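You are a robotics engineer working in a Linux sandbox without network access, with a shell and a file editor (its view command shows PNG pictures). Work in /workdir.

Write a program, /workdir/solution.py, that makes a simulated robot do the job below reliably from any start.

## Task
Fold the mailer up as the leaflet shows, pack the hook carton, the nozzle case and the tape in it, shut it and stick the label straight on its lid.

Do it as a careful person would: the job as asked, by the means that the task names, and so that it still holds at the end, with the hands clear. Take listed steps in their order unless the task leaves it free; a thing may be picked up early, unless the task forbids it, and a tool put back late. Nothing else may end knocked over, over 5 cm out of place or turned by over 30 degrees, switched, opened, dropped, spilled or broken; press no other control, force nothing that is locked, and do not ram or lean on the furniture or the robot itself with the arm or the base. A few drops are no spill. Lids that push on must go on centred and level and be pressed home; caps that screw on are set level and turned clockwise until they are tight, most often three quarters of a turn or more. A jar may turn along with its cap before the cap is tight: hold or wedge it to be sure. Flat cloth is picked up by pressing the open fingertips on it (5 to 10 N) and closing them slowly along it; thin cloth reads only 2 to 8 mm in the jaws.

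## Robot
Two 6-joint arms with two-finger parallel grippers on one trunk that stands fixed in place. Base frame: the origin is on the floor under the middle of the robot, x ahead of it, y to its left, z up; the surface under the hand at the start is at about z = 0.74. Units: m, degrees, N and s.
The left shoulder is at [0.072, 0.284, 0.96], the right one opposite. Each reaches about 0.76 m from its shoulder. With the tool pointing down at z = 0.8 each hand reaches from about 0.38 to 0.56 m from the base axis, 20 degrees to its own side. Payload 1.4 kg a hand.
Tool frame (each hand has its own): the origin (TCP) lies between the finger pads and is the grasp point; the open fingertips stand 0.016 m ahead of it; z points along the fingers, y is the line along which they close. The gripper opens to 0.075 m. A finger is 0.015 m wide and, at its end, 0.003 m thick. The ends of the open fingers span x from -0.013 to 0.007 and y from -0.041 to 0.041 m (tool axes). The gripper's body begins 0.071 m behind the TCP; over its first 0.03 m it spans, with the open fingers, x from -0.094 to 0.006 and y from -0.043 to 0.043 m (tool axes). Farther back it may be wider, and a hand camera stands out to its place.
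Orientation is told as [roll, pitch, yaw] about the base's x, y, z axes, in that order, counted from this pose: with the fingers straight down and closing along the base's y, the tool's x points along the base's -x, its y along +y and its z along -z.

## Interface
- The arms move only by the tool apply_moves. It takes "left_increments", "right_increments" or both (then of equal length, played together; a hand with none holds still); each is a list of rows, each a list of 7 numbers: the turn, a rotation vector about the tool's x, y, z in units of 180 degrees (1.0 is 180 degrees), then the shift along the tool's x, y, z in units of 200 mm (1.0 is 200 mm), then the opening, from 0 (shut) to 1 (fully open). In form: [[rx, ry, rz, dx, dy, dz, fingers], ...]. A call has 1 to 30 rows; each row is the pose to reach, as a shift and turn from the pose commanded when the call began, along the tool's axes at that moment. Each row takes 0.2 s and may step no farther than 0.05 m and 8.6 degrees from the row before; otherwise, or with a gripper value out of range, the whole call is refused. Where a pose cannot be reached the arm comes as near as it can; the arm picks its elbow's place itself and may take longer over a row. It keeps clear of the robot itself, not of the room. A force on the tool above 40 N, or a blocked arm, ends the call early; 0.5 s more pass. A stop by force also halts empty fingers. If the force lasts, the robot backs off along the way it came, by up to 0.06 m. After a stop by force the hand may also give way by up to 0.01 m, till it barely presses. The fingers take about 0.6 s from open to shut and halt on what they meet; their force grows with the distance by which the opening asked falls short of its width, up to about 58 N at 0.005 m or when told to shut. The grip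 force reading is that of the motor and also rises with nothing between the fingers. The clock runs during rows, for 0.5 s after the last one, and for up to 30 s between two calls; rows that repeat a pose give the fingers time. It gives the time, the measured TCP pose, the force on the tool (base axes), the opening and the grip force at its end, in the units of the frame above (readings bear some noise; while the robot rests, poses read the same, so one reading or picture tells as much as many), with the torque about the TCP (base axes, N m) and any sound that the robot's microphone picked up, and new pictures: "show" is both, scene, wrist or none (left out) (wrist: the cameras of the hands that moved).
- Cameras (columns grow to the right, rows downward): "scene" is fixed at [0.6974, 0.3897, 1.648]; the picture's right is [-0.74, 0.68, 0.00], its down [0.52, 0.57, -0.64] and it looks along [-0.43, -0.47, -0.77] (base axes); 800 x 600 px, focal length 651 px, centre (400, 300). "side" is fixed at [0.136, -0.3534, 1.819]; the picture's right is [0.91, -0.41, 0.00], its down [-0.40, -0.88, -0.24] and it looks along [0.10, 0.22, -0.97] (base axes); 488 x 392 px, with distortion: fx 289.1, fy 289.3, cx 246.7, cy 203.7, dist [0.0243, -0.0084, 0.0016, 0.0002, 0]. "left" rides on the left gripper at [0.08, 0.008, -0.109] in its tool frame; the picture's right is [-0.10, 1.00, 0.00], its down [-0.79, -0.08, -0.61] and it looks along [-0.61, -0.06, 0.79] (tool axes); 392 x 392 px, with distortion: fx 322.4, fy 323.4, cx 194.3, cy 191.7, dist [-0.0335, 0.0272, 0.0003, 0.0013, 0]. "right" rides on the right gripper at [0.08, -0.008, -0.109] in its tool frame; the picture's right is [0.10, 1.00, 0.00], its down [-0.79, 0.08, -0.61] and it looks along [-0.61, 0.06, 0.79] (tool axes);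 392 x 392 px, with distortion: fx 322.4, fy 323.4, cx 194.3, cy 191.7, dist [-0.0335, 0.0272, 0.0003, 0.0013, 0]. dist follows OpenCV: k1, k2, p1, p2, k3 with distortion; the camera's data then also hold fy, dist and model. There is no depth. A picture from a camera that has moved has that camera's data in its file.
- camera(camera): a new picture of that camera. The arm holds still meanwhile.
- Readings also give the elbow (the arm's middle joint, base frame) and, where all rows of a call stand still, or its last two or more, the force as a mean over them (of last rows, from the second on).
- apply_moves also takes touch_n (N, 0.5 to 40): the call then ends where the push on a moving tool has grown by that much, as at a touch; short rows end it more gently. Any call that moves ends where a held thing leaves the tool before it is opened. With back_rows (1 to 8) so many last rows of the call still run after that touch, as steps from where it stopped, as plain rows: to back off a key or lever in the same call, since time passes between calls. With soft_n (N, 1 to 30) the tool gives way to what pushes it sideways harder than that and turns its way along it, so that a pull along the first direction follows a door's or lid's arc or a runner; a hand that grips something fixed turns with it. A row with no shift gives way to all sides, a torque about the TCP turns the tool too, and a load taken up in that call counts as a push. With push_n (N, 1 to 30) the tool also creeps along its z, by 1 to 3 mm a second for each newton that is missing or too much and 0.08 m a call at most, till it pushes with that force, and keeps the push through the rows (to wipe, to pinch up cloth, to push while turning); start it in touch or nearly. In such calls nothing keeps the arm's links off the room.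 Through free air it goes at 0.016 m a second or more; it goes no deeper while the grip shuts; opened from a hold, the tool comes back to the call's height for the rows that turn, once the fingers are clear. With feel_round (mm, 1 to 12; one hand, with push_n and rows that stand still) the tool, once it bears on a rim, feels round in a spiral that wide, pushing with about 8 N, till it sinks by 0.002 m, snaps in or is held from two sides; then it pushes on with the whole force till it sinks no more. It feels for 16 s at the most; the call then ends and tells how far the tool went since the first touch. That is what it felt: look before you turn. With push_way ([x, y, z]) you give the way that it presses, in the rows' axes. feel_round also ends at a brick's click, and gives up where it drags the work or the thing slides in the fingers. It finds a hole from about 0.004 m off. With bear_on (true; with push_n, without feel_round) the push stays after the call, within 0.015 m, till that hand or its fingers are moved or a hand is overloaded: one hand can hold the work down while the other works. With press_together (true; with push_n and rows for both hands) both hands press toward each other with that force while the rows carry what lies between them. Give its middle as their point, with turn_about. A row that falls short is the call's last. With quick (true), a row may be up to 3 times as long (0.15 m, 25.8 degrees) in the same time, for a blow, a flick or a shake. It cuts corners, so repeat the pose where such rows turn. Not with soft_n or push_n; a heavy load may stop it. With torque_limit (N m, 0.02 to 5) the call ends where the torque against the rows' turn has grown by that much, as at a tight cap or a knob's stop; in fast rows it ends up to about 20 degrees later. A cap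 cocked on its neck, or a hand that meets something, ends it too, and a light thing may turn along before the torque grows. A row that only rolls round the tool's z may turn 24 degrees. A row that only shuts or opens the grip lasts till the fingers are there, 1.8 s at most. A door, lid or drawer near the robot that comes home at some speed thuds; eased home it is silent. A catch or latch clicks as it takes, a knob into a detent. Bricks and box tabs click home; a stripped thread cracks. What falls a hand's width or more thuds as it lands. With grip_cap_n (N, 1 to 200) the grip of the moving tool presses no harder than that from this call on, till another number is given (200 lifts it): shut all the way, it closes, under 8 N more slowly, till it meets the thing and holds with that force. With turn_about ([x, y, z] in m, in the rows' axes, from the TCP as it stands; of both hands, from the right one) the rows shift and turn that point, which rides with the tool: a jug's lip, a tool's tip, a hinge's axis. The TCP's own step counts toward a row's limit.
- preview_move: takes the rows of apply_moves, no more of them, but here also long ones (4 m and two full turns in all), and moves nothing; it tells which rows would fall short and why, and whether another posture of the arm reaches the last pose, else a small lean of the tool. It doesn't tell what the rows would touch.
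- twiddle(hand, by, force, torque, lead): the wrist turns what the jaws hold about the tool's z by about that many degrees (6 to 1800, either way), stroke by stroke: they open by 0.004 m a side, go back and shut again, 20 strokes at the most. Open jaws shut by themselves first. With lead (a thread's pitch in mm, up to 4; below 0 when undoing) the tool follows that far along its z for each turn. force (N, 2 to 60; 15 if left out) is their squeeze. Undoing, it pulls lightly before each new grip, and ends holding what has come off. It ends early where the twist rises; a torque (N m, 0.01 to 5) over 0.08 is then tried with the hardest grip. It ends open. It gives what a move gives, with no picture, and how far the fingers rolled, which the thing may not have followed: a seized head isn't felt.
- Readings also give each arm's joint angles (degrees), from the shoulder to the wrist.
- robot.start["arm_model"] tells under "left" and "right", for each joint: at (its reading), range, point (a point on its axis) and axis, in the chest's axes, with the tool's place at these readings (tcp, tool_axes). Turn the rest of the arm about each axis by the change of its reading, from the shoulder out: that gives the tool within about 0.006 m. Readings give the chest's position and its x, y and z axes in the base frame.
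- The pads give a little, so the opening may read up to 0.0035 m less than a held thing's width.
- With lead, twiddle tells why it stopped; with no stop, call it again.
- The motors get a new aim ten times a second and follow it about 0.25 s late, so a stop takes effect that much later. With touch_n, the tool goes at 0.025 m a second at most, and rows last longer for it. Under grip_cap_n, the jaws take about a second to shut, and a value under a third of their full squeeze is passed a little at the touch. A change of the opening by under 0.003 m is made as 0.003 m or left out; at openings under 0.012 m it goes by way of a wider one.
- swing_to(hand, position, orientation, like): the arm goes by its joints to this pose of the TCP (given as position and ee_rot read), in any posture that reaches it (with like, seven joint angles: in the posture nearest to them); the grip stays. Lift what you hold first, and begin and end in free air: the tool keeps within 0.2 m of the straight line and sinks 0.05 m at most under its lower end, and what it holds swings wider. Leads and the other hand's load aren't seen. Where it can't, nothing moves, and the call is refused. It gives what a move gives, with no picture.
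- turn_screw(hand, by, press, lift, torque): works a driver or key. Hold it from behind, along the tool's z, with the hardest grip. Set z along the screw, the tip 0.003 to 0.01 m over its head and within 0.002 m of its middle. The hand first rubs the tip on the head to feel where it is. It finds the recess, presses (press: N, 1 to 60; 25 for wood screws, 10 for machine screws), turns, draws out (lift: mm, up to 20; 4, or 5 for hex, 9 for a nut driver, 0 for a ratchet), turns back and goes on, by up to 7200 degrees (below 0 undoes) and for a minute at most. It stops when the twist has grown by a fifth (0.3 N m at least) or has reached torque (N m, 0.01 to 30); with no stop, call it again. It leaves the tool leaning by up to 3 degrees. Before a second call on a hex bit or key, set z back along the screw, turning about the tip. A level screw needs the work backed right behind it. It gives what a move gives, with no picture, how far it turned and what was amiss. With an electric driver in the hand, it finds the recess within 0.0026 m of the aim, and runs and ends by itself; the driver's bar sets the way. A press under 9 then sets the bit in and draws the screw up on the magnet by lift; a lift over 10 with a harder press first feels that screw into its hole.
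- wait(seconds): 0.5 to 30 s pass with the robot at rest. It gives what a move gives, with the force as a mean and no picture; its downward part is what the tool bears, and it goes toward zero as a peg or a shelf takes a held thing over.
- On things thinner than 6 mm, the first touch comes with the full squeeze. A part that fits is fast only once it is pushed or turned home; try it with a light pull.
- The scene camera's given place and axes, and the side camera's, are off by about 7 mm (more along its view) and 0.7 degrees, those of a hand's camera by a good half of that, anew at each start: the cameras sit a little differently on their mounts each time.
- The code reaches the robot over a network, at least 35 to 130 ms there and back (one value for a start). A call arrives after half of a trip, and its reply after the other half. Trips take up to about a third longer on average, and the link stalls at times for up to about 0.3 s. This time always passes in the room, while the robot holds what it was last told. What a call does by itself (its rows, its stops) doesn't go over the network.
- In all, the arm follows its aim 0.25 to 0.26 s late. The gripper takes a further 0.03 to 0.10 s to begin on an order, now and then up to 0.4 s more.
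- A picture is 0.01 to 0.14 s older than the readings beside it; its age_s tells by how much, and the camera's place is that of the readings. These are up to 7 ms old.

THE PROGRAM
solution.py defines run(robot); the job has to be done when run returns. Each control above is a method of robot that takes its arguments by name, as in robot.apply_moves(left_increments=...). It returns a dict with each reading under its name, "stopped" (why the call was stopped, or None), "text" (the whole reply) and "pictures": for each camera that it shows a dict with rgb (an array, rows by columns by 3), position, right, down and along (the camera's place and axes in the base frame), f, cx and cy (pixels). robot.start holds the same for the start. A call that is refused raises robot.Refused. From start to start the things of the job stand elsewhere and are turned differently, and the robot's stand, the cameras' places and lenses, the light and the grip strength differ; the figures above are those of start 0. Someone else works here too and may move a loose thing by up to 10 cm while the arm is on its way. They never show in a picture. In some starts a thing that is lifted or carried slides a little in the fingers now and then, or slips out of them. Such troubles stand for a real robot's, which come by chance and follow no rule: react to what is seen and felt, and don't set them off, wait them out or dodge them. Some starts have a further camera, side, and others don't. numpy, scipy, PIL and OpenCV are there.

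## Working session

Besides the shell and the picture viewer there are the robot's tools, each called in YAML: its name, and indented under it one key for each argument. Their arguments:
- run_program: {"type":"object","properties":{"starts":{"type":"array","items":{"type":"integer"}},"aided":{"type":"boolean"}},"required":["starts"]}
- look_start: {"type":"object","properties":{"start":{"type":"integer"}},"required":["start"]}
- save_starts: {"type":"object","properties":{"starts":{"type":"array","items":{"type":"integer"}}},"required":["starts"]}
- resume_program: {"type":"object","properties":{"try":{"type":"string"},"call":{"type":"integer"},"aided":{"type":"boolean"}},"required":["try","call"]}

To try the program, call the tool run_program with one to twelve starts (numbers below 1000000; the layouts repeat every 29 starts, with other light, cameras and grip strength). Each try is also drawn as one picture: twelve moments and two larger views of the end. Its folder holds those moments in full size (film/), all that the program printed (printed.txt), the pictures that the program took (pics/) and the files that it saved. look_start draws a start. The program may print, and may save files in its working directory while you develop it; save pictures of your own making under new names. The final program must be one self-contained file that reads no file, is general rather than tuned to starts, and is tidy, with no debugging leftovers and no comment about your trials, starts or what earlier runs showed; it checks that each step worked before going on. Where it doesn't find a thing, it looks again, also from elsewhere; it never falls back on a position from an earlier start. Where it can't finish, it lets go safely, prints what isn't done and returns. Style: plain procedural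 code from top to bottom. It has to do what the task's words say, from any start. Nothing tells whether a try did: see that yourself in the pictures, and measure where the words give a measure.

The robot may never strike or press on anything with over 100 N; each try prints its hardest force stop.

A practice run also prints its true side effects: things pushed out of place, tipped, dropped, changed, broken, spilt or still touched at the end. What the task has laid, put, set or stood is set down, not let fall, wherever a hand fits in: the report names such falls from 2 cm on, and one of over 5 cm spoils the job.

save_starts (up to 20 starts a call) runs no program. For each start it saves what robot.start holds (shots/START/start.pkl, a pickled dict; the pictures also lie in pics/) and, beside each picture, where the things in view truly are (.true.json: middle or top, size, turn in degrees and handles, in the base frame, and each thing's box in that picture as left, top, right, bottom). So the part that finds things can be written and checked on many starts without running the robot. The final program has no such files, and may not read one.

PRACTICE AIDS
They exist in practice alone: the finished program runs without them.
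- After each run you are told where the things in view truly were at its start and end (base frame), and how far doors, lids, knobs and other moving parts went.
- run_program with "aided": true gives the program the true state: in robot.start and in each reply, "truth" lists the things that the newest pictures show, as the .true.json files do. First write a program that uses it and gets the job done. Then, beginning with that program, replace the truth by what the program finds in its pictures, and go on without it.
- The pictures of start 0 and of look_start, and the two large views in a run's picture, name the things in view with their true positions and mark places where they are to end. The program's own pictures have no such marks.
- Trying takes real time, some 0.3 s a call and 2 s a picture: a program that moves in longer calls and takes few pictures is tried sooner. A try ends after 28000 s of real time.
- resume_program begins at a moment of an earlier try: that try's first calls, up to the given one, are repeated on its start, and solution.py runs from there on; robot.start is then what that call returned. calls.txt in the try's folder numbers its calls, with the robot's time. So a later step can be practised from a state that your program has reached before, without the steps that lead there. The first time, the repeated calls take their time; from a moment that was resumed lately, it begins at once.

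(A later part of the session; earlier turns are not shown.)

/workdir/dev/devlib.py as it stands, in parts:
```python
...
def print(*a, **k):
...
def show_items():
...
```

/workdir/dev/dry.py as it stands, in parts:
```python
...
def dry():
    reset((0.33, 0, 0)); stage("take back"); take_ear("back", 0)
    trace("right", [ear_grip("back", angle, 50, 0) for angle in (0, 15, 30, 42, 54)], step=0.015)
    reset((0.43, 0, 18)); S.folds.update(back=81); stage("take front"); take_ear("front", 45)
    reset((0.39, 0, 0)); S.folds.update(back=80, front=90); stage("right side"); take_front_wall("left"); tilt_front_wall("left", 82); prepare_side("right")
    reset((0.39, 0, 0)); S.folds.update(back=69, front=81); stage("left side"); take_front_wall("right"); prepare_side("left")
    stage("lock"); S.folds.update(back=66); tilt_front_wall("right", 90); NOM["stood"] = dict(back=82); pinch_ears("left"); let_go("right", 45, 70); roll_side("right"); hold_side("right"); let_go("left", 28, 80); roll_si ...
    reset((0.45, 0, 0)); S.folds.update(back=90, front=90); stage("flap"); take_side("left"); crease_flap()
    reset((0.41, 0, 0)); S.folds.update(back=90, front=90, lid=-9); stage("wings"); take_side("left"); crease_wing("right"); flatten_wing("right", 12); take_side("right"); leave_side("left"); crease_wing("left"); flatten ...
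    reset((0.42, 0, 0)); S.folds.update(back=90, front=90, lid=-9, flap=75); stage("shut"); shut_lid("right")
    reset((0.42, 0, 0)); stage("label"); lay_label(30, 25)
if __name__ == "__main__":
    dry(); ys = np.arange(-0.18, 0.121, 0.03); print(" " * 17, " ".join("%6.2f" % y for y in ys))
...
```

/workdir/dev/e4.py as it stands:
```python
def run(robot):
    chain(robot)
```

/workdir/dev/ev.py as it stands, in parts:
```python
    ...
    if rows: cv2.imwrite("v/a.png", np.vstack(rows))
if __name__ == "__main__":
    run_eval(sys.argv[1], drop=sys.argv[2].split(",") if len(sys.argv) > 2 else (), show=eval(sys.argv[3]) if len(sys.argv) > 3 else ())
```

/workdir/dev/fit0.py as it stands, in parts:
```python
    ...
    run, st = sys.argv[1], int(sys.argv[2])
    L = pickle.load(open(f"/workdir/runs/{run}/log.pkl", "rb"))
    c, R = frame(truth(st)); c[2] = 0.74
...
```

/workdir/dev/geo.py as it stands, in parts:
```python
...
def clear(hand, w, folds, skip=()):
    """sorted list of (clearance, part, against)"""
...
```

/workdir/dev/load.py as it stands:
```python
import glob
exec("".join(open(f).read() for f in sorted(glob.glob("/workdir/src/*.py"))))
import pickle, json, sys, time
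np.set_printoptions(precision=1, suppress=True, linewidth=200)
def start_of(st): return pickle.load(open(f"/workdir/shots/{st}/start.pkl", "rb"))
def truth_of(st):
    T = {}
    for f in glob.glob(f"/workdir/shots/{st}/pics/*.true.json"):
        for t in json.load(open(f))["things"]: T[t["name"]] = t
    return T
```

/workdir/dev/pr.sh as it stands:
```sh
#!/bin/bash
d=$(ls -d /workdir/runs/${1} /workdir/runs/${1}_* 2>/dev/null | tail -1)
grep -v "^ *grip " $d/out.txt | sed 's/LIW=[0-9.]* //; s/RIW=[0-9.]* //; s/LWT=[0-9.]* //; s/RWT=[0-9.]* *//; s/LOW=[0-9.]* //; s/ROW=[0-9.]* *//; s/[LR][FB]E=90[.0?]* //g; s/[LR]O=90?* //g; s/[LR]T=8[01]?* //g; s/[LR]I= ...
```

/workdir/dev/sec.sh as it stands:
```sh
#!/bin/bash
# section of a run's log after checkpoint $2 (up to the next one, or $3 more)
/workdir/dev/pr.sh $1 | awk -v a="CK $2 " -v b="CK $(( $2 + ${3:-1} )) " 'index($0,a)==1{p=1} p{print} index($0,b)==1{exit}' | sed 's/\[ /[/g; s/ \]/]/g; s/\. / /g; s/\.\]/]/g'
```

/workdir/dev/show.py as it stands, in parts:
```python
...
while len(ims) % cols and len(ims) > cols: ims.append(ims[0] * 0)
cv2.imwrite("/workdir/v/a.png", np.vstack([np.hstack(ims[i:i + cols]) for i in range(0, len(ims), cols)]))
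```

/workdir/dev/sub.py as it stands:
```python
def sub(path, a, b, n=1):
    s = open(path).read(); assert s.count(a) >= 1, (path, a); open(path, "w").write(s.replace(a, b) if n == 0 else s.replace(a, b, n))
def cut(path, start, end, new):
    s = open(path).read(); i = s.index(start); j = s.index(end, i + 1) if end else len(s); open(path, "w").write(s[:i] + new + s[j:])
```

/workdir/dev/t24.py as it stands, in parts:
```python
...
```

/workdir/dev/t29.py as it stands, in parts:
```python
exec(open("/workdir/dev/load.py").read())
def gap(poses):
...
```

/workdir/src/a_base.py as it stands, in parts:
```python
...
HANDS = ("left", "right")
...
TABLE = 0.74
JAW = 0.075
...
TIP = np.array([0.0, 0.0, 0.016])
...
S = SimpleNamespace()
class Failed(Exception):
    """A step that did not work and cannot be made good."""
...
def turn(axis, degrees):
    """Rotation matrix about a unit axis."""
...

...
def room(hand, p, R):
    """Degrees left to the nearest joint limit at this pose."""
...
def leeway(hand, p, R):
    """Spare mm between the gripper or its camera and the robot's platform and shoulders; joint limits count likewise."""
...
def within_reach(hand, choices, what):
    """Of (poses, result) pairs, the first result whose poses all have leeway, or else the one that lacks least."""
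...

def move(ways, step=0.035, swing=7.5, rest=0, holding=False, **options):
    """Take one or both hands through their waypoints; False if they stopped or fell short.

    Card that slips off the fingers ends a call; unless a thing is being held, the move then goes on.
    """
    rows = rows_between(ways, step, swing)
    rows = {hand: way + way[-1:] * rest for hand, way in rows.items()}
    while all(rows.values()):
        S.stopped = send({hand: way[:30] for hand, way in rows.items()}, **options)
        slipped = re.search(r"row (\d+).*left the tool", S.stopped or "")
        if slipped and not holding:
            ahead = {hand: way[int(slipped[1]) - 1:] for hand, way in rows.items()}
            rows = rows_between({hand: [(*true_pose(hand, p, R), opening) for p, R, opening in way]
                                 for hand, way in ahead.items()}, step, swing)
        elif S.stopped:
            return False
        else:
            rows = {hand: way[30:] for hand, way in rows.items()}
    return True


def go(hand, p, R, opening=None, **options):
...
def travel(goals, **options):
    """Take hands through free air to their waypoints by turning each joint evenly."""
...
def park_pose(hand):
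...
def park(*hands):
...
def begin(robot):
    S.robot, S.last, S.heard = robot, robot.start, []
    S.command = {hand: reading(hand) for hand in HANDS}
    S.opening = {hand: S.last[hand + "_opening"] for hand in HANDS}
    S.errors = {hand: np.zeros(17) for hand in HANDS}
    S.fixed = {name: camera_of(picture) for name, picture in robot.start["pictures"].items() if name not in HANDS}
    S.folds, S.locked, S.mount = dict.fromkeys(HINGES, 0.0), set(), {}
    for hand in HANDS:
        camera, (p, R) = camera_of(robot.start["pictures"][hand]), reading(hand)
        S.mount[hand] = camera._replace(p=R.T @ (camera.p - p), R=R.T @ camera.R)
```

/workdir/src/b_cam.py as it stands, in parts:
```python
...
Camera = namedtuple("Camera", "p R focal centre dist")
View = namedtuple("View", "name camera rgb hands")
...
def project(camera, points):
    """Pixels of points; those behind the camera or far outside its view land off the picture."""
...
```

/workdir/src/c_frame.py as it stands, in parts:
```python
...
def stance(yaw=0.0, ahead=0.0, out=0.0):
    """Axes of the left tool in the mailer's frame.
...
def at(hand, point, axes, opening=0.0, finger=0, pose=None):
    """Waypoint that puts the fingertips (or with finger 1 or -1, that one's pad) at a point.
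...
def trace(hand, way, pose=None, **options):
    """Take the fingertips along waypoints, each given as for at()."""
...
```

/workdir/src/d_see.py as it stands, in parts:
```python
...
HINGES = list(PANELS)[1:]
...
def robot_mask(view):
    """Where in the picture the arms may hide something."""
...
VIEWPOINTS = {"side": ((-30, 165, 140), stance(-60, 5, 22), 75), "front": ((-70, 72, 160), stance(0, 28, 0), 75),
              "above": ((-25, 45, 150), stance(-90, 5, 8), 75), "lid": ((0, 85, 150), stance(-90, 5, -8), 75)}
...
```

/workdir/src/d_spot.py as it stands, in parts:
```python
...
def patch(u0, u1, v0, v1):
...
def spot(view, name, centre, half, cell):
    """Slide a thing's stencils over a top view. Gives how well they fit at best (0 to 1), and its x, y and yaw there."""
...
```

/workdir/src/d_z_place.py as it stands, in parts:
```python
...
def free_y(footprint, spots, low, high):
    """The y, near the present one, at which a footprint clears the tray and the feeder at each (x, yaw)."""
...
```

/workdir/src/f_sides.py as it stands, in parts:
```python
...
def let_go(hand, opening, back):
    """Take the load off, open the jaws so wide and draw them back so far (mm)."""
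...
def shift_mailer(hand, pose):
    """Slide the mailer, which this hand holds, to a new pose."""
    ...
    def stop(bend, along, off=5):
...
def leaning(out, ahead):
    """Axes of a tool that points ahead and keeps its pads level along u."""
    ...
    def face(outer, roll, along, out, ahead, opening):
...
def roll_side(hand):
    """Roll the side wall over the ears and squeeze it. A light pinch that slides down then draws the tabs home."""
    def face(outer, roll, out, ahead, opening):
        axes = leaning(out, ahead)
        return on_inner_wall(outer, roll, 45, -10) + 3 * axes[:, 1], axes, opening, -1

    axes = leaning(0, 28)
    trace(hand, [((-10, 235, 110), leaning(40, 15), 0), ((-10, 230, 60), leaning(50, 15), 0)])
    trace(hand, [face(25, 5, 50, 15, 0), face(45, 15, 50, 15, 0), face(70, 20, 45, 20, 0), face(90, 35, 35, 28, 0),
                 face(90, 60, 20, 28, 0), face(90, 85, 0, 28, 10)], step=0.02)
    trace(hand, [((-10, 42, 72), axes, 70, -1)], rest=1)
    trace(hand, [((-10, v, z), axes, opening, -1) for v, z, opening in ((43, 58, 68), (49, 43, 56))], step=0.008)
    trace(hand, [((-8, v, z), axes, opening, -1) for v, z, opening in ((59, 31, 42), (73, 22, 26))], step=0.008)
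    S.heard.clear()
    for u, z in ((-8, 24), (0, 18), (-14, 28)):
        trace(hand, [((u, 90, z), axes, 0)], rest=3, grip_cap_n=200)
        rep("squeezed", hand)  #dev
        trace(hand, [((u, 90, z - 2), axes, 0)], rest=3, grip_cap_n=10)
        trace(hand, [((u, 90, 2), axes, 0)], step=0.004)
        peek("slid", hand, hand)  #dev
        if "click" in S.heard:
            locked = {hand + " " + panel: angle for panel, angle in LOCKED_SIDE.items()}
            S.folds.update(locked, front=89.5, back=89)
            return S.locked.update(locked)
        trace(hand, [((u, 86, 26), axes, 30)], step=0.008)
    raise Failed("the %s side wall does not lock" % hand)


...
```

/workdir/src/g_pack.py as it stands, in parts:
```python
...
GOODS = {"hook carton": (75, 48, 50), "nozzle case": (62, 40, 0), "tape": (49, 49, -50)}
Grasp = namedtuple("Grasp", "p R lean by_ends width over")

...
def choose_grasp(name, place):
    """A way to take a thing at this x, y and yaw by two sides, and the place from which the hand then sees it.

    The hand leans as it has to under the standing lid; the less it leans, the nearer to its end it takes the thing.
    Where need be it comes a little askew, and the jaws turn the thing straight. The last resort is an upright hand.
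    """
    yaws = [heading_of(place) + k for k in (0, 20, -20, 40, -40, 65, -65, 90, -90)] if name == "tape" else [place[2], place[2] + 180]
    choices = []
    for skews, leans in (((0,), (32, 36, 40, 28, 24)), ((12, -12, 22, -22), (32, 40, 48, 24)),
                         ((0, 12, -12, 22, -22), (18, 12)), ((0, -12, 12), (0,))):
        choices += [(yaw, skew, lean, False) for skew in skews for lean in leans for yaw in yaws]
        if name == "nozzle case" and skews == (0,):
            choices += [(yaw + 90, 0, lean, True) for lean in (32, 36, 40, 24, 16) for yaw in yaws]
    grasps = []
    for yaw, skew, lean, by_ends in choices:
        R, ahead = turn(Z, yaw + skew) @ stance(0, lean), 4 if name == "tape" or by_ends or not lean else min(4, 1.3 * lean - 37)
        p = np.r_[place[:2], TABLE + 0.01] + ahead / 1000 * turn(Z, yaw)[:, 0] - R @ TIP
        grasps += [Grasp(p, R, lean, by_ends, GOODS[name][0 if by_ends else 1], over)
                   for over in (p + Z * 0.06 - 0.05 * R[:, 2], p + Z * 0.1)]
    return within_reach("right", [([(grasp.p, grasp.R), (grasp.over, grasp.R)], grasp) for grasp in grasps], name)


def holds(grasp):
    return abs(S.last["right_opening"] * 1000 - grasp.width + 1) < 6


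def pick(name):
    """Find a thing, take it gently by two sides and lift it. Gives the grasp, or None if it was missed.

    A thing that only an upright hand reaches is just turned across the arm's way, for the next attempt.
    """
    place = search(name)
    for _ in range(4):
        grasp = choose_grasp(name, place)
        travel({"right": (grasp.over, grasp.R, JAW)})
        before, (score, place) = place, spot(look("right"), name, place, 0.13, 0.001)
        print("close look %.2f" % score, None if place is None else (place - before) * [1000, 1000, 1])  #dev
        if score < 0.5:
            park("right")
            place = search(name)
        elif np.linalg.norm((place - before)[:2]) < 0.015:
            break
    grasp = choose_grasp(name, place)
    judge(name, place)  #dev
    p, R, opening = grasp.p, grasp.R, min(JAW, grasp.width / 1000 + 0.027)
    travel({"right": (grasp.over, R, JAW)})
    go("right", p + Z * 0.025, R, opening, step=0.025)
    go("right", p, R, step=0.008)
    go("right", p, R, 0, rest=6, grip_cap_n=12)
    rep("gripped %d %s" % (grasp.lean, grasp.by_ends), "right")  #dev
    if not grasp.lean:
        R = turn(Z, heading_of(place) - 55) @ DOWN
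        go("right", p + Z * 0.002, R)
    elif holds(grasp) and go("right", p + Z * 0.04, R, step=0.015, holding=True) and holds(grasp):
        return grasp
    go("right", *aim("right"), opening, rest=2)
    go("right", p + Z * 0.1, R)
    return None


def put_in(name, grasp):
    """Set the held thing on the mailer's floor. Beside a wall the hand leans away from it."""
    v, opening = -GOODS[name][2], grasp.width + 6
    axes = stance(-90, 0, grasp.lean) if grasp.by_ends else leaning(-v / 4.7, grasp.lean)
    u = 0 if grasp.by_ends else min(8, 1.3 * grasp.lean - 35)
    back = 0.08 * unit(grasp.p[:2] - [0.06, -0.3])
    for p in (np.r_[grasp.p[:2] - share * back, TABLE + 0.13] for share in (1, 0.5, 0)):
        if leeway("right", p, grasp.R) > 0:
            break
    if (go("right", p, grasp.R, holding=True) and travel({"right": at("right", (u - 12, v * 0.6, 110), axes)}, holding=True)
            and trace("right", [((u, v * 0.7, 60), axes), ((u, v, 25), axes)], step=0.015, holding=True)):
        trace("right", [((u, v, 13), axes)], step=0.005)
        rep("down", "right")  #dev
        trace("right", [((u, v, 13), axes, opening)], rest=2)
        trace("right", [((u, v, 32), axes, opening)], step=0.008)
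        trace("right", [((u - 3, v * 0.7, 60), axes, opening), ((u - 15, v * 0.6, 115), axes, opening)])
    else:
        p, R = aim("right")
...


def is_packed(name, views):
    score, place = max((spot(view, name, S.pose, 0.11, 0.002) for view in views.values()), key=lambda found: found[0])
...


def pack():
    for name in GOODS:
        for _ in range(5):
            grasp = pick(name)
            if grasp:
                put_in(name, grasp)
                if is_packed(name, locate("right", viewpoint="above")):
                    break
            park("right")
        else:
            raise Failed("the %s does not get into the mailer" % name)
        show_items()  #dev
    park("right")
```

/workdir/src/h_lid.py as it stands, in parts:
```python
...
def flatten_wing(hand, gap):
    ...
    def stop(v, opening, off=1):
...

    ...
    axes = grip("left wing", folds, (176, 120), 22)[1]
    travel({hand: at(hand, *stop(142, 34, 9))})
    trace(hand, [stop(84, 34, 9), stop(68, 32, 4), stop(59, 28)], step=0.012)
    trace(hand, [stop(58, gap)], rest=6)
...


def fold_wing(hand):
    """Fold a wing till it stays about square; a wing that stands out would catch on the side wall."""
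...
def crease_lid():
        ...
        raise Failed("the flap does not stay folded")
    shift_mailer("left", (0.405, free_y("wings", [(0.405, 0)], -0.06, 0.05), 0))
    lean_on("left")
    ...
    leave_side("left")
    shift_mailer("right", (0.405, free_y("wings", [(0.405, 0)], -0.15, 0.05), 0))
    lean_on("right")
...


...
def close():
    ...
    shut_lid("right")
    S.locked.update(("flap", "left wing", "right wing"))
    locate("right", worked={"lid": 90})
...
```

```bash
cd /workdir; for s in 4 17; do echo "== $s"; dev/sec.sh 119_start$s 3 2 | sed 's/ err .* sh [0-9.]*//; s/rot \[[^]]*\]//'; done
```

```text
== 4
CK 3 call 367 t 468.1 wall 1118
search hook carton 0.86
close look 0.76 [0 -5 0]
 spot error [1.8 -2.6] -1
gripped 32 False r tip [-6.9 -288.2 9.5] lag [0.2 0 -0.5]  F [-0.4 0.4 0.2] op 46.9 
down r tip [4.8 49.7 14.5] lag [-1.8 -0.3 1.5]  F [-4.4 -5 6.9] op 46.9 
pack:6 c388 t497 (397 -22 1) moved 3 -1 1 
packed hook carton 0.79 [-1.3 50]
 items hook -4 50 11 y1 t0
search nozzle case 0.88
close look 0.78 [-9 -1 0]
 spot error [-7 -0.3] -1
gripped 32 False r tip [-49.4 -360.9 8.9] lag [-0.1 0.6 -1.1]  F [1 -0.6 0.9] op 39.5 
STOP stopped in row 3 (right hand): the held thing left the tool; the comma
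SHORT stopped in row 3 (right hand): the held thing left the tool; the commanded pose is now the measured one []
pack:6 c404 t519 (397 -22 1) moved 0 -0 0 
packed nozzle case 0.00 None
search nozzle case 0.87
close look 0.85 [-1 -1 0]
 spot error [-1.7 -5.9] 8
gripped 32 True r tip [-91.1 -341 9.3] lag [-0.1 0.9 -0.7]  F [2.2 0.2 -0.5] op 65.5 
down r tip [2.9 1.7 16.5] lag [2.9 1.7 3.5]  F [0.4 0.5 4.9] op 65.5 
pack:6 c426 t553 (395 -26 5) moved -2 -4 4 
packed nozzle case 0.73 [3.7 -4.3]
 items hook -3 50 11 y-0 t0 nozz 3 -6 11 y-10 t0
search tape 0.85
close look 0.85 [-9 -1 0]
 spot error [-5.7 -0] 18
gripped 32 False r tip [-101.4 -425.6 10] lag [0.2 0.5 -0]  F [-0.1 -0.8 0.2] op 47.0 
down r tip [8.7 -49.1 24] lag [2.1 0.9 11]  F [-6.1 -0.3 22.6] op 48.0 
pack:6 c447 t584 (395 -26 5) moved 0 -0 0 
packed tape 0.70 [10 -49]
 items hook -3 50 11 y-0 t0 nozz 6 -3 11 y-10 t0 tape 9 -49 11 y20 t0
CK 4 call 448 t 588.7 wall 1281
crease_lid:1 c453 t591 (395 -26 5) moved -1 0 -0 
lean l tip [-21.6 91.7 40.7] lag [41.8 -25.8 32]  F [1.9 -1.9 20.7] op 8.6 
crease_lid:5 c466 t606 (450 -28 -0) moved -0 -3 -0 
peak FW=89.3 LBE=89.5 LFE=89.5 L=-41.4 RLW=-20.3 TF=134.1
 l tip [-22 95.2 40.8] lag [42.3 -25 32]  F [-0.6 -0.1 18] op 8.6 
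 r tip [105.1 -48.7 135.3] lag [-2.5 1.3 5.7]  F [-5.5 -1.3 5.2] op 2.1 
crease_lid:8 c480 t631 (449 -28 -1) moved -1 0 -0 lid=-8/-9 flap=79/78
lean l tip [-17.1 96.2 45.1] lag [30.6 -20.8 25.7]  F [2.4 -1.5 13.4] op 8.6 
fold_wing:3 c489 t639 (411 -27 1) moved 6 3 1 
ROOM right [37, 23, 9, -5]
STOP out of reach
SHORT out of reach ['right hand out of reach, approached as far as the arm can: row 20 (row 20: joint 4 at its end (1 is at the shoulder); s
fold_wing:7 c501 t659 (410 -24 1) moved -0 3 1 RW=51/50
squeezed FW=89.5 L=-10.3 RLW=154.7 
 r tip [59.1 -60.4 115.1] lag [0.9 -2.4 -0.3]  F [-3.3 -1.5 1] op 10.8 
fold_wing:10 c511 t674 (410 -22 2) moved -0 2 0 RW=85/83
lean r tip [-19 -92.9 47.8] lag [31.3 16.6 24.7]  F [2.3 1.9 13.4] op 8.7 
fold_wing:3 c528 t691 (404 -22 -0) moved -1 -2 -0 
fold_wing:7 c540 t710 (405 -23 -1) moved 1 -1 -1 LW=51/50
squeezed FW=89.5 LLW=-18.6 L=-15.9 RFE=89.5 RLW=83.0 TF=77.4
 l tip [58.6 58 116.1] lag [-0.6 0 0.7]  F [-3 0.8 1] op 11.4 
fold_wing:10 c550 t726 (407 -24 -2) moved 2 -1 -1 lid=-13/-14 LW=5
fold_wing:7 c562 t745 (406 -24 -2) moved -0 -1 0 LW=50/50
squeezed FW=89.5 LLW=11.9 L=-13.6 RFE=89.5 RLW=82.9 TF=77.3
 l tip [63.8 60.7 115.6] lag [-0 2.7 1]  F [-2.5 4 1.9] op 11.4 
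fold_wing:10 c572 t760 (406 -25 -2) moved -0 -0 -0 lid=-6/-8 LW=24
fold_wing:7 c584 t778 (406 -25 -1) moved -0 -0 0 LW=50/50
squeezed FW=89.6 LLW=-18.7 L=-14.7 RFE=89.5 RLW=82.9 TF=76.3
 l tip [58.8 59.5 115.5] lag [0.5 1.5 0.1]  F [-3.6 0.3 0.7] op 8.7 
fold_wing:10 c594 t793 (407 -26 -2) moved 1 -1 -1 lid=-9/-14 LW=7
fold_wing:7 c606 t812 (407 -26 -2) moved 0 0 0 LW=51/50
squeezed FW=89.6 LLW=12.1 L=-12.9 RFE=89.5 RLW=82.9 TF=76.3
 l tip [62.5 61.4 115.3] lag [-0.5 3.4 0.6]  F [-3.3 3.9 2.6] op 9.3 
fold_wing:10 c616 t827 (407 -27 -2) moved -0 -1 -0 lid=-7/-9 LW=25
FAILED the left wing does not stay in
== 17
CK 3 call 379 t 474.4 wall 1109
search hook carton 0.87
close look 0.60 [7 2 0]
 spot error [10.7 5.6] 1
gripped 32 False r tip [-26.9 -264.8 10.3] lag [-0.8 0 0.3]  F [0.1 0.4 -0.1] op 46.8 
down r tip [6.5 49.9 17.4] lag [-0.1 -0.1 4.4]  F [-2.5 -2.5 6.9] op 46.8 
pack:6 c400 t503 (396 54 0) moved 1 0 0 
packed hook carton 0.75 [-7.6 52.1]
 items hook -8 49 11 y1 t0
search nozzle case 0.43
search nozzle case 0.88
close look 0.74 [-1 0 0]
 spot error [-3.9 -5.1] 1
gripped 32 False r tip [3.9 -343.4 10.6] lag [0.3 -0.4 0.6]  F [0.5 0.6 1] op 39.4 
down r tip [6.5 -0.8 19] lag [-0.1 -0.8 6]  F [-1.9 -1.3 9.3] op 39.4 
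pack:6 c425 t537 (397 54 1) moved 1 0 0 
packed nozzle case 0.86 [6 -0.1]
 items hook -8 49 11 y1 t0 nozz 7 -1 11 y-0 t0
search tape 0.45
search tape 0.80
close look 0.80 [-9 -7 0]
 spot error [-6.4 -2.7] -35
gripped 32 False r tip [43.5 -410.8 9.9] lag [0.3 -0.4 -0.1]  F [-0.7 -0.2 0.1] op 46.8 
down r tip [7.3 -49.7 17.4] lag [0.7 0.3 4.4]  F [-2 -0.6 8.8] op 46.8 
pack:6 c450 t568 (408 60 12) moved 11 5 11 
packed tape 0.70 [-11.7 -56.8]
 items hook -7 51 11 y-0 t0 nozz 7 -1 11 y-0 t0 tape -14 -57 11 y33 t0
CK 4 call 451 t 572.5 wall 1243
crease_lid:1 c456 t575 (407 59 12) moved -0 -1 0 
lean l tip [-22.8 93.1 43.8] lag [40.6 -18.1 31.3]  F [-3.1 1.1 21.8] op 8.7 
crease_lid:5 c469 t590 (447 11 0) moved -3 1 0 
peak BW=84.4 FW=89.4 LFE=89.5 L=-39.4 RLW=-15.0 TF=132.4
 l tip [-19.5 93.5 43.2] lag [40.5 -16.9 30.7]  F [0.2 0.3 18.8] op 8.7 
 r tip [104 -48.2 133] lag [-3.6 1.8 3.4]  F [-3.5 -2.1 4.7] op 2.2 
crease_lid:8 c483 t615 (447 11 0) moved 0 -0 -0 lid=-4/-7 flap=76/77
lean l tip [-17.1 94.3 45.9] lag [29.9 -13.7 24.8]  F [0.7 -1.4 15.7] op 8.7 
fold_wing:3 c492 t622 (406 12 -0) moved 1 2 -0 
fold_wing:7 c504 t642 (406 12 -0) moved 0 1 0 RW=50/50
squeezed FW=89.5 L=-5.8 RLW=151.1 
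 r tip [55.9 -62.7 113.6] lag [0.4 -4.7 -2]  F [-2.7 -3.2 0.9] op 11.2 
fold_wing:10 c514 t657 (407 13 0) moved 1 1 1 RW=83/81
lean r tip [-19 -92.9 44.6] lag [29.9 16.6 24.3]  F [2 1 15.5] op 8.7 
fold_wing:3 c531 t673 (405 13 0) moved 0 -2 0 
fold_wing:7 c543 t692 (404 13 1) moved -1 0 0 LW=50/50
squeezed LLW=-17.7 L=-13.1 RFE=89.5 RLW=80.9 TF=76.5
 l tip [53.7 57.7 115.1] lag [-1.3 -0.3 -0.5]  F [-2.6 -0.1 -0.3] op 10.9 
fold_wing:10 c553 t707 (405 12 -0) moved 1 -1 -1 lid=-8/-11 LW=2
fold_wing:7 c565 t726 (405 12 0) moved -0 0 0 LW=49/49
squeezed FW=89.6 LLW=-17.0 L=-14.6 RFE=89.5 RLW=80.8 TF=76.3
 l tip [57 58.6 115.4] lag [-2.5 0.6 0.1]  F [-3.2 -0.1 0.6] op 11.2 
fold_wing:10 c575 t741 (406 10 -1) moved 1 -2 -1 LW=1
fold_wing:7 c587 t761 (405 11 0) moved -1 1 1 LW=49/49
squeezed FW=89.6 LLW=7.1 L=-9.9 RFE=89.5 RLW=80.8 TF=76.2
 l tip [61.8 60.7 116.5] lag [0.7 2.7 1.5]  F [-2.8 4.3 2.7] op 9.9 
fold_wing:10 c597 t776 (406 9 -0) moved 0 -1 -1 lid=-5/-6 LW=24
fold_wing:7 c609 t794 (405 10 0) moved -0 1 0 LW=50/50
squeezed FW=89.6 LLW=-18.8 L=-12.2 RFE=89.5 RLW=80.7 TF=76.1
 l tip [55.8 58.3 114.8] lag [-1.2 0.3 -0.6]  F [-3.2 0.5 0.6] op 8.1 
fold_wing:10 c619 t810 (406 9 -1) moved 1 -1 -1 lid=-9/-12 LW=2
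FAILED the left wing does not stay in
```

```bash
cd /workdir; for s in 8 10 12; do echo "== $s"; dev/sec.sh 119_start$s 3 2 | sed 's/ err .* sh / sh /; s/rot \[[^]]*\]//'; done
```

```text
== 8
CK 3 call 411 t 535.0 wall 1198
search hook carton 0.85
close look 0.71 [0 3 5]
 spot error [5.7 5.9] 3
gripped 32 False r tip [161.1 -374.5 9.6] lag [0.1 0.4 -0.4]  F [2.8 -3.1 -0.1] op 50.1 
down r tip [46.1 82.2 53.1] lag [39.5 32.2 40.1]  F [-5.4 -4.5 22.8] op 47.8 
wide search, share 0.12
wide search, share 0.12
wide search, share 0.12
pack:6 c442 t573 (398 -104 1) moved 0 0 0 sh 0.21 
FAILED the mailer is not seen as it should be
== 10
CK 3 call 379 t 482.0 wall 1176
search hook carton 0.82
close look 0.81 [2 3 0]
 spot error [2.5 5.8] 2
gripped 32 False r tip [162.4 -264.9 10.8] lag [1.2 0.2 0.8]  F [3.7 -1.8 2.5] op 47.1 
down r tip [8.4 47.8 19.6] lag [1.8 -2.2 6.6]  F [-10.2 0.2 29.9] op 47.1 
wide search, share 0.44
pack:6 c405 t515 (398 -87 18) moved -3 65 21 sh 0.97 
packed hook carton 0.82 [-7.5 -10.2]
 items hook -8 -13 11 y-18 t0
search nozzle case 0.74
close look 0.91 [4 -5 0]
 spot error [4.8 -3.5] 2
gripped 32 True r tip [90.4 -438.3 11.7] lag [-0.2 -0.3 1.7]  F [-3.3 2.9 1.4] op 61.9 
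STOP stopped in row 7 (right hand): the force on the tool passed its limit 
SHORT stopped in row 7 (right hand): the force on the tool passed its limit at 55 N (the readings are from after the stop); the commanded po
wide search, share 0.17
pack:6 c428 t546 (331 -12 42) moved -39 93 24 sh 0.97 RT=81/93 RI=98/86
packed nozzle case 0.00 None
search nozzle case 0.65
close look 0.82 [-3 -8 5]
 spot error [-2.4 0.2] 2
gripped 32 False r tip [-41.2 -273.5 10.3] lag [-5.2 -3.2 0.3]  F [2.1 -0.1 1.5] op 39.5 
down r tip [17 -1.6 21.5] lag [10.4 -1.6 8.5]  F [-7 0.7 24.5] op 39.9 
pack:6 c450 t578 (333 -15 42) moved -1 -4 -0 sh 0.94 RT=81/93 RI=98/86
packed nozzle case 0.79 [22.3 7]
 items hook -9 -14 11 y-18 t0 nozz 16 -3 27 y1 t0
search tape 0.79
close look 0.78 [9 -3 0]
 spot error [7.2 -2.8] -64
gripped 48 False r tip [-60.7 -612.9 17.4] lag [-3.6 -3.8 7.4]  F [1.7 -3.2 0.6] op 47.1 
down r tip [33.9 -50.5 41.6] lag [25.9 -0.5 28.6]  F [-6.1 0.1 19.5] op 47.5 
pack:6 c471 t609 (349 -0 46) moved 21 1 4 sh 0.93 RT=81/93 RI=98/86
packed tape 0.65 [-9.3 -47.9]
 items hook -9 -15 11 y-18 t0 nozz 19 -6 27 y-0 t0 tape -13 -54 21 y59 t27
CK 4 call 472 t 614.5 wall 1378
crease_lid:1 c477 t617 (349 -2 46) moved -1 -2 0 sh 0.91 RT=81/93 RI=98/86
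ROOM left [40, 41, 21, 1]
ROOM left [-2]
STOP out of reach
SHORT out of reach ['left hand out of reach, approached as far as the arm can: row 3 (row 3: joint 6 at its end (1 is at the shoulder); shor
ROOM left [-4]
STOP out of reach
SHORT out of reach ["left hand out of reach, approached as far as the arm can: row 1 (row 1: the arm would meet the robot's body; short by 0
ROOM left [-4]
STOP out of reach
SHORT out of reach ["left hand out of reach, approached as far as the arm can: row 1 (row 1: the arm would meet the robot's body; short by 0
FAILED the left side wall is not caught
== 12
CK 3 call 397 t 522.7 wall 1251
search hook carton 0.49
search hook carton 0.48
search hook carton 0.77
close look 0.81 [1 -4 0]
 spot error [0.3 -1.1] -0
gripped 0 False r tip [-99.1 -262.2 7.2] lag [-2.1 0.6 -2.8]  F [-0.6 1 1] op 47.0 
search hook carton 0.51
close look 0.87 [2 -10 -5]
 spot error [1.3 -1.1] -2
gripped 32 False r tip [-96.8 -263.6 8.2] lag [2 -0.9 -1.8]  F [1.7 -0.1 6.9] op 47.0 
down r tip [3.1 49 12] lag [-3.5 -1 -1]  F [-2.3 -1 11.9] op 47.0 
pack:6 c438 t582 (388 -110 -5) moved 1 4 -1 sh 0.98 
packed hook carton 0.83 [1.6 48.3]
 items hook 2 48 11 y1 t0
search nozzle case 0.55
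close look 0.88 [3 -5 0]
 spot error [-1.8 -5.4] 1
gripped 32 True r tip [-120 -353.4 9.2] lag [0.4 -1.4 -0.8]  F [2.3 0.2 4.1] op 61.9 
STOP out of reach
SHORT out of reach ["right hand out of reach, approached as far as the arm can: row 3 (row 3: the arm would meet the robot's body; short by 
pack:6 c454 t609 (388 -110 -5) moved -0 0 0 sh 0.99 
packed nozzle case 0.00 None
search nozzle case 0.22
search nozzle case 0.21
search nozzle case 0.30
search nozzle case 0.28
search nozzle case 0.30
FAILED the nozzle case is not found
```

```bash
cd /workdir; cat > dev/t30.py <<'EOF'
exec(open("/workdir/dev/load.py").read())
ims = []
for run in sys.argv[1:]:
    L = pickle.load(open(f"/workdir/runs/{run}/log.pkl", "rb"))
    for i, e in enumerate(L):
        if e["name"] != "right" or not (e["tag"].startswith("lock_sides:13") or e["tag"].startswith("pack")) or "fit" in e: continue
        v = View(e["name"], Camera(*e["cam"]), e["rgb"], e["hands"]); T = {t["name"]: t for t in e["truth"] or []}
        p = e["hands"]["right"][0]
        if p[2] > 0.9 or not any(n in T for n in GOODS): continue
        n = min((n for n in GOODS if n in T), key=lambda n: np.linalg.norm(np.array(T[n]["centre"]) - p))
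        im = e["rgb"].copy(); m = robot_mask(v); im[m] = im[m] // 2 + np.uint8([100, 0, 0])
        sc, pl = spot(v, n, np.array(T[n]["centre"]), 0.13, 0.001)
        w, h = GOODS[n][:2]; q = np.c_[patch(-w / 2, w / 2, -h / 2, h / 2) @ turn(Z, pl[2])[:2, :2].T / 1000 + pl[:2], np.full(4, 0.76)]
        cv2.polylines(im, [np.int32(project(v.camera, q) * 16)], True, (255, 0, 255), 1, cv2.LINE_AA, 4)
        ims.append(im[::-1, ::-1, ::-1])
ims = ims[:8]
while len(ims) % 4: ims.append(ims[0] * 0)
cv2.imwrite("/workdir/v/a.png", np.vstack([np.hstack(ims[i:i + 4]) for i in range(0, len(ims), 4)]))
EOF
python3 dev/t30.py 119_start17 119_start8 119_start10 119_start4
```

```text
(no output)
```

View /workdir/v/a.png

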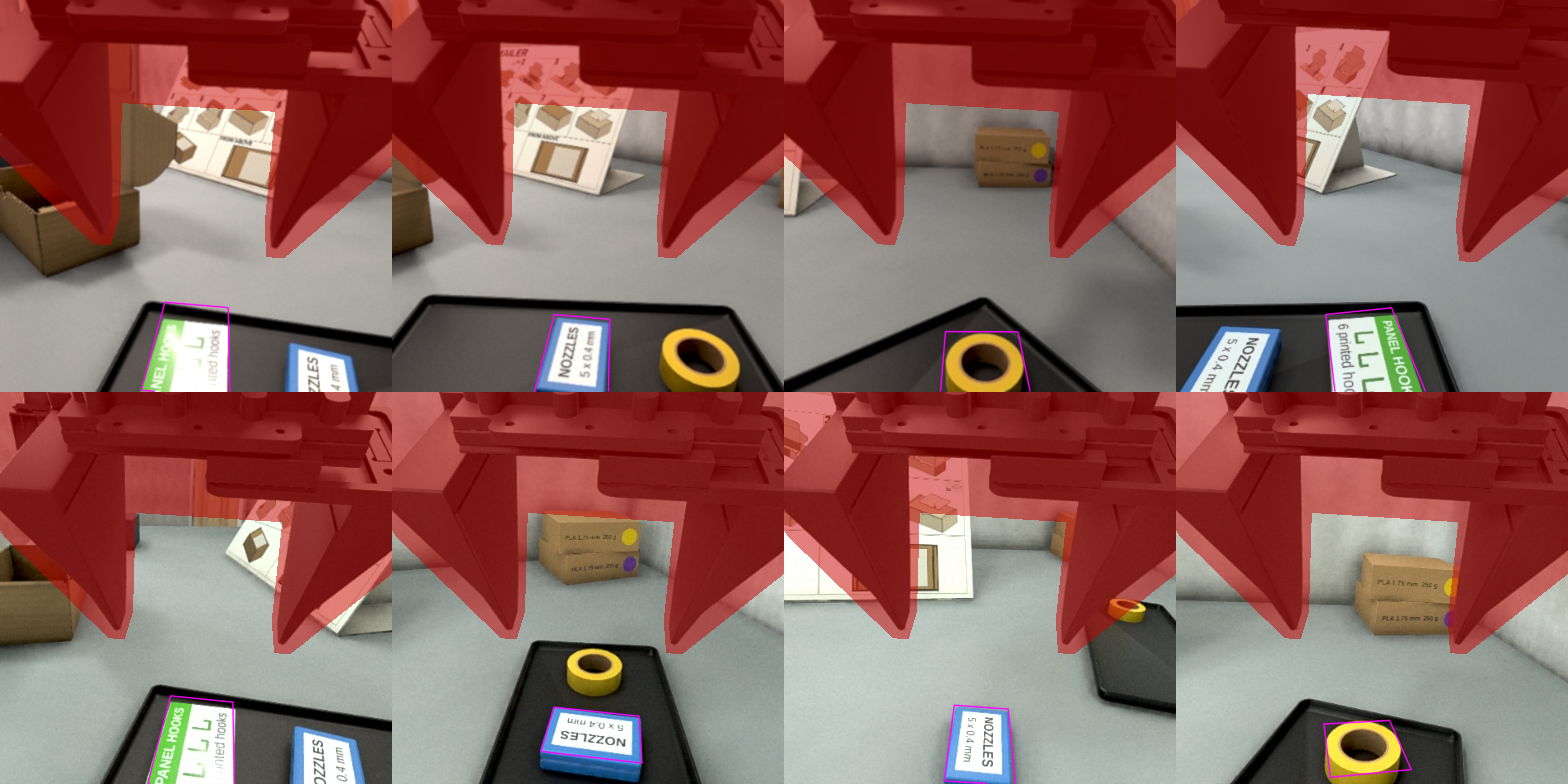

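```bash
cd /workdir; cat > /tmp/ed.py <<'EOF'
exec(open("/workdir/dev/sub.py").read())
# roll_side
cut("src/f_sides.py", '''    axes = leaning(0, 28)
    trace(hand, [((-10, 235, 110)''', '''    trace(hand, [((-10, 42, 72)''', '''    axes, under = leaning(0, 28), face(np.clip(S.folds[hand + " outer"] - 17, 8, 25), 3, 50, 15, 0)
    trace(hand, [((-10, 240, 110), leaning(40, 15), 0), ((-10, 240, under[0][2] + 2), leaning(50, 15), 0), under])
    trace(hand, [face(25, 8, 50, 15, 0), face(45, 15, 50, 15, 0), face(70, 20, 45, 20, 0), face(90, 35, 35, 28, 0),
                 face(90, 60, 20, 28, 0), face(90, 85, 0, 28, 10)], step=0.02)
''')
cut("src/f_sides.py", '''    for u, z in ((-8, 24), (0, 18), (-14, 28)):''', '''        if "click" in S.heard:''', '''    for u, z in ((-8, 24), (0, 18), (-12, 20), (0, 16)):
        trace(hand, [((u, 90, z), axes, 0)], rest=3, grip_cap_n=200)
        rep("squeezed", hand)  #dev
        if pinches_card(hand):
            trace(hand, [((u, 90, z - 2), axes, 0)], rest=3, grip_cap_n=10)
            trace(hand, [((u, 90, 2), axes, 0)], step=0.004)
''')
sub("src/f_sides.py", '''    for hand in HANDS:
        let_go(hand, 30, 80)
    locate(*HANDS)
    park(*HANDS)''', '''    let_go("left", 30, 80)
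    park("left")
    shift_mailer("right", (0.39, free_y("box", [(0.39, 0)], -0.01, 0.04), 0))
    let_go("right", 30, 80)
    locate("right")
    park("right")''')
# wings
sub("src/h_lid.py", '''    travel({hand: at(hand, *stop(142, 34, 9))})
    trace(hand, [stop(84, 34, 9), stop(68, 32, 4), stop(59, 28)], step=0.012)''', '''    travel({hand: at(hand, *stop(158, 34, -55))})
    trace(hand, [stop(142, 34, 9)])
    trace(hand, [stop(84, 34, 9), stop(68, 32, 4), stop(59, 28)], step=0.012)''')
# pack
cut("src/g_pack.py", '''        R, ahead = turn(Z, yaw + skew)''', '''def holds(''', '''        R, ahead = turn(Z, yaw + skew) @ stance(0, lean), 4 if name == "tape" or by_ends or not lean else min(2, 1.3 * lean - 39)
        tip = np.r_[place[:2], TABLE + 0.01] + ahead / 1000 * turn(Z, yaw)[:, 0]
        for sight in (turn(Z, yaw + skew) @ stance(0, angle) for angle in (lean, lean / 2, 0)):
            grasps.append(Grasp(tip - R @ TIP, R, lean, by_ends, GOODS[name][0 if by_ends else 1], (tip - 0.115 * sight[:, 2], sight)))
    return within_reach("right", [([(grasp.p, grasp.R), grasp.over], grasp) for grasp in grasps], name)


''')
sub("src/g_pack.py", 'travel({"right": (grasp.over, grasp.R, JAW)})', 'travel({"right": (*grasp.over, JAW)})')
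sub("src/g_pack.py", 'travel({"right": (grasp.over, R, JAW)})', 'travel({"right": (*grasp.over, JAW)})')
sub("src/g_pack.py", '''    elif holds(grasp) and go("right", p + Z * 0.04, R, step=0.015, holding=True) and holds(grasp):
        return grasp
    go("right", *aim("right"), opening, rest=2)
    go("right", p + Z * 0.1, R)
''', '''    elif holds(grasp):
        go("right", p + Z * 0.04, R, step=0.015)
        go("right", *grasp.over)
        return grasp if holds(grasp) else None
    go("right", *aim("right"), opening, rest=2)
    go("right", p + Z * 0.1, R)
''')
cut("src/g_pack.py", '''    back = 0.08 * unit''', '''def is_packed(''', '''    travel({"right": at("right", BESIDE, axes)})
    trace("right", [((u - 15, v * 0.6, 110), axes)])
    if holds(grasp):
        trace("right", [((u, v * 0.7, 60), axes), ((u, v, 25), axes)], step=0.015)
        trace("right", [((u, v, 13), axes)], step=0.005)
        rep("down", "right")  #dev
        trace("right", [((u, v, 13), axes, opening)], rest=2)
        trace("right", [((u, v, 32), axes, opening)], step=0.008)
        trace("right", [((u - 3, v * 0.7, 60), axes, opening), ((u - 15, v * 0.6, 115), axes, opening)])


''')
sub("src/g_pack.py", '''Grasp = namedtuple''', '''BESIDE = (-40, 215, 125)  # where the hand passes the standing lid on its way between tray and mailer
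Grasp = namedtuple''')
cut("src/g_pack.py", '''def pack():''', None, '''def pack():
    for name in GOODS:
        for _ in range(5):
            grasp = pick(name)
            if grasp:
                put_in(name, grasp)
            else:
                park("right")
            packed = is_packed(name, locate("right", viewpoint="above"))
            park("right")
            if packed:
                break
        else:
            raise Failed("the %s does not get into the mailer" % name)
        show_items()  #dev
''')
sub("src/a_base.py", "def move(ways, step=0.035, swing=7.5, rest=0, holding=False, **options):", "def move(ways, step=0.035, swing=7.5, rest=0, **options):")
sub("src/a_base.py", "Card that slips off the fingers ends a call; unless a thing is being held, the move then goes on.", "Whatever slips off the fingers ends a call; the move then goes on.")
sub("src/a_base.py", "if slipped and not holding:", "if slipped:")
EOF
python3 /tmp/ed.py; python3 dev/t24.py; cat > dev/dry2.py <<'EOF'
exec(open("/workdir/dev/load.py").read())
S.errors = {h: np.zeros(17) for h in HANDS}
REC = []
def rep(*a): pass
peek = lab = judge = show_items = pause = bear_down = insist = lean_on = rep
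def locate(*hands, worked=(), viewpoint="side"):
    S.folds.update(worked)
    if hands: travel({hand: at(hand, *VIEWPOINTS[viewpoint]) for hand in hands})
def lag(hand): return np.array([0, 7.0, 7.4])
def where(hand): return S.command[hand]
aim = where
def read_pose(hand, p, R): return p, R
def true_pose(hand, p, R, e=None): return p, R
def pinches_card(h): return True
def holds(g): return True
def send(rows, **kw):
    f = sys._getframe(1)
    while f.f_code.co_name in ("move", "go", "trace", "travel", "locate", "park"): f = f.f_back
    S.heard.append("click")
    for h, way in rows.items():
        for p, R, op in way: REC.append((h, p, R, op, "%s:%d" % (f.f_code.co_name, f.f_lineno - f.f_code.co_firstlineno), S.pose.copy()))
        S.command[h] = way[-1][:2]; S.opening[h] = way[-1][2]
def reset(pose, **folds):
    REC.clear(); S.pose = np.array(pose, float); S.folds = {k: 0.0 for k in HINGES}; S.folds.update(folds); S.opening = {h: 0.0 for h in HANDS}; S.locked = set()
    S.command = {h: park_pose(h)[:2] for h in HANDS}; S.last = {"text": "click", "left_opening": 0.002, "right_opening": 0.002}; S.heard = []
def worst():
    r = min((room(h, p, R), h[0] + " " + tag) for h, p, R, _, tag, _ in REC); l = min((leeway(h, p, R), h[0] + " " + tag) for h, p, R, _, tag, _ in REC)
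    return "room %3.0f %-18s" % r + ("leeway %3.0f %-18s" % l if l[0] < 0 and l[0] < 4 * (r[0] - 3) - 0.1 else " " * 29)
def table(name, job, poses, **folds):
    for pose in poses:
        reset(pose, **folds); job(); print(name, np.array(pose) * [1000, 1000, 1], worst())
if __name__ == "__main__":
    for x in (0.405, 0.42):
        table("rwing", lambda: fold_wing("right"), [(x, y, 0) for y in (-0.03, 0, 0.02, 0.05)], back=90, front=90, lid=-9, **{"right wing": -15})
        table("lwing", lambda: fold_wing("left"), [(x, y, 0) for y in (-0.12, -0.06, -0.03, 0, 0.02, 0.05)], back=90, front=90, lid=-9)
    for name, lean, ends in (("hook carton", 32, False), ("hook carton", 48, False), ("nozzle case", 32, True), ("tape", 32, False), ("tape", 48, False)):
        table(name, lambda: (put_in(name, Grasp(0, 0, lean, ends, 48, 0)), locate("right", viewpoint="above"), park("right")), [(0.39, y, 0) for y in (-0.01, 0.04)], back=90, front=90)
EOF
python3 dev/dry2.py
```

```text
7 nozzle case [ 597. -380.] 32 True 0
10 nozzle case [ 616. -463.] 32 True -0
10 tape [ 688. -497.] 40 False 8
12 hook carton [ 274. -362.] 0 False 0
12 nozzle case [ 249. -438.] 32 True 0
28 hook carton [ 574. -285.] 32 False 12
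3 [(10, 'nozzle case', 4, 681, -523), (10, 'tape', 6, 738, -442), (12, 'nozzle case', 6, 190, -415)]
rwing [405. -30.   0.] room  -4 r crease_wing:7                                
rwing [405.   0.   0.] room   6 r crease_wing:7                                
rwing [405.  20.   0.] room  13 r crease_wing:7                                
rwing [405.  50.   0.] room  19 r crease_wing:10                               
lwing [ 405. -120.    0.] room  17 l fold_wing:3                                  
lwing [405. -60.   0.] room  19 l fold_wing:3                                  
lwing [405. -30.   0.] room  19 l fold_wing:3                                  
lwing [405.   0.   0.] room  19 l fold_wing:3                                  
lwing [405.  20.   0.] room  16 l flatten_wing:8                               
lwing [405.  50.   0.] room   5 l flatten_wing:8                               
rwing [420. -30.   0.] room  -7 r crease_wing:7                                
rwing [420.   0.   0.] room   3 r crease_wing:7                                
rwing [420.  20.   0.] room  10 r crease_wing:7                                
rwing [420.  50.   0.] room  19 r crease_wing:10                               
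lwing [ 420. -120.    0.] room  17 l fold_wing:3                                  
lwing [420. -60.   0.] room  19 l fold_wing:3                                  
lwing [420. -30.   0.] room  19 l fold_wing:3                                  
lwing [420.   0.   0.] room  19 l fold_wing:3                                  
lwing [420.  20.   0.] room  16 l flatten_wing:8                               
lwing [420.  50.   0.] room   6 l flatten_wing:8                               
hook carton [390. -10.   0.] room  15 r <lambda>:0                                   
hook carton [390.  40.   0.] room  15 r <lambda>:0                                   
hook carton [390. -10.   0.] room  15 r <lambda>:0                                   
hook carton [390.  40.   0.] room  15 r <lambda>:0                                   
nozzle case [390. -10.   0.] room  15 r <lambda>:0                                   
nozzle case [390.  40.   0.] room  15 r <lambda>:0                                   
tape [390. -10.   0.] room  15 r <lambda>:0                                   
tape [390.  40.   0.] room  15 r <lambda>:0                                   
tape [390. -10.   0.] room  15 r <lambda>:0                                   
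tape [390.  40.   0.] room  15 r <lambda>:0                                   
```

```bash
cd /workdir; cat > /tmp/ed.py <<'EOF'
exec(open("/workdir/dev/sub.py").read())
cut("src/g_pack.py", '''def pack():''', None, '''def pack():
    for name in GOODS:
        for _ in range(5):
            grasp = pick(name)
            if grasp:
                put_in(name, grasp)
            packed = grasp and is_packed(name, locate("right", viewpoint="above"))
            park("right")
            if packed:
                break
        else:
            raise Failed("the %s does not get into the mailer" % name)
        show_items()  #dev
''')
sub("src/h_lid.py", 'free_y("wings", [(0.405, 0)], -0.06, 0.05)', 'free_y("box", [(0.405, 0)], 0.005, 0.05)')
sub("src/h_lid.py", 'free_y("wings", [(0.405, 0)], -0.15, 0.05)', 'free_y("wings", [(0.405, 0)], -0.15, 0.03)')
EOF
python3 /tmp/ed.py; ./mk.sh dev/e4.py
```

```text
(no output)
```

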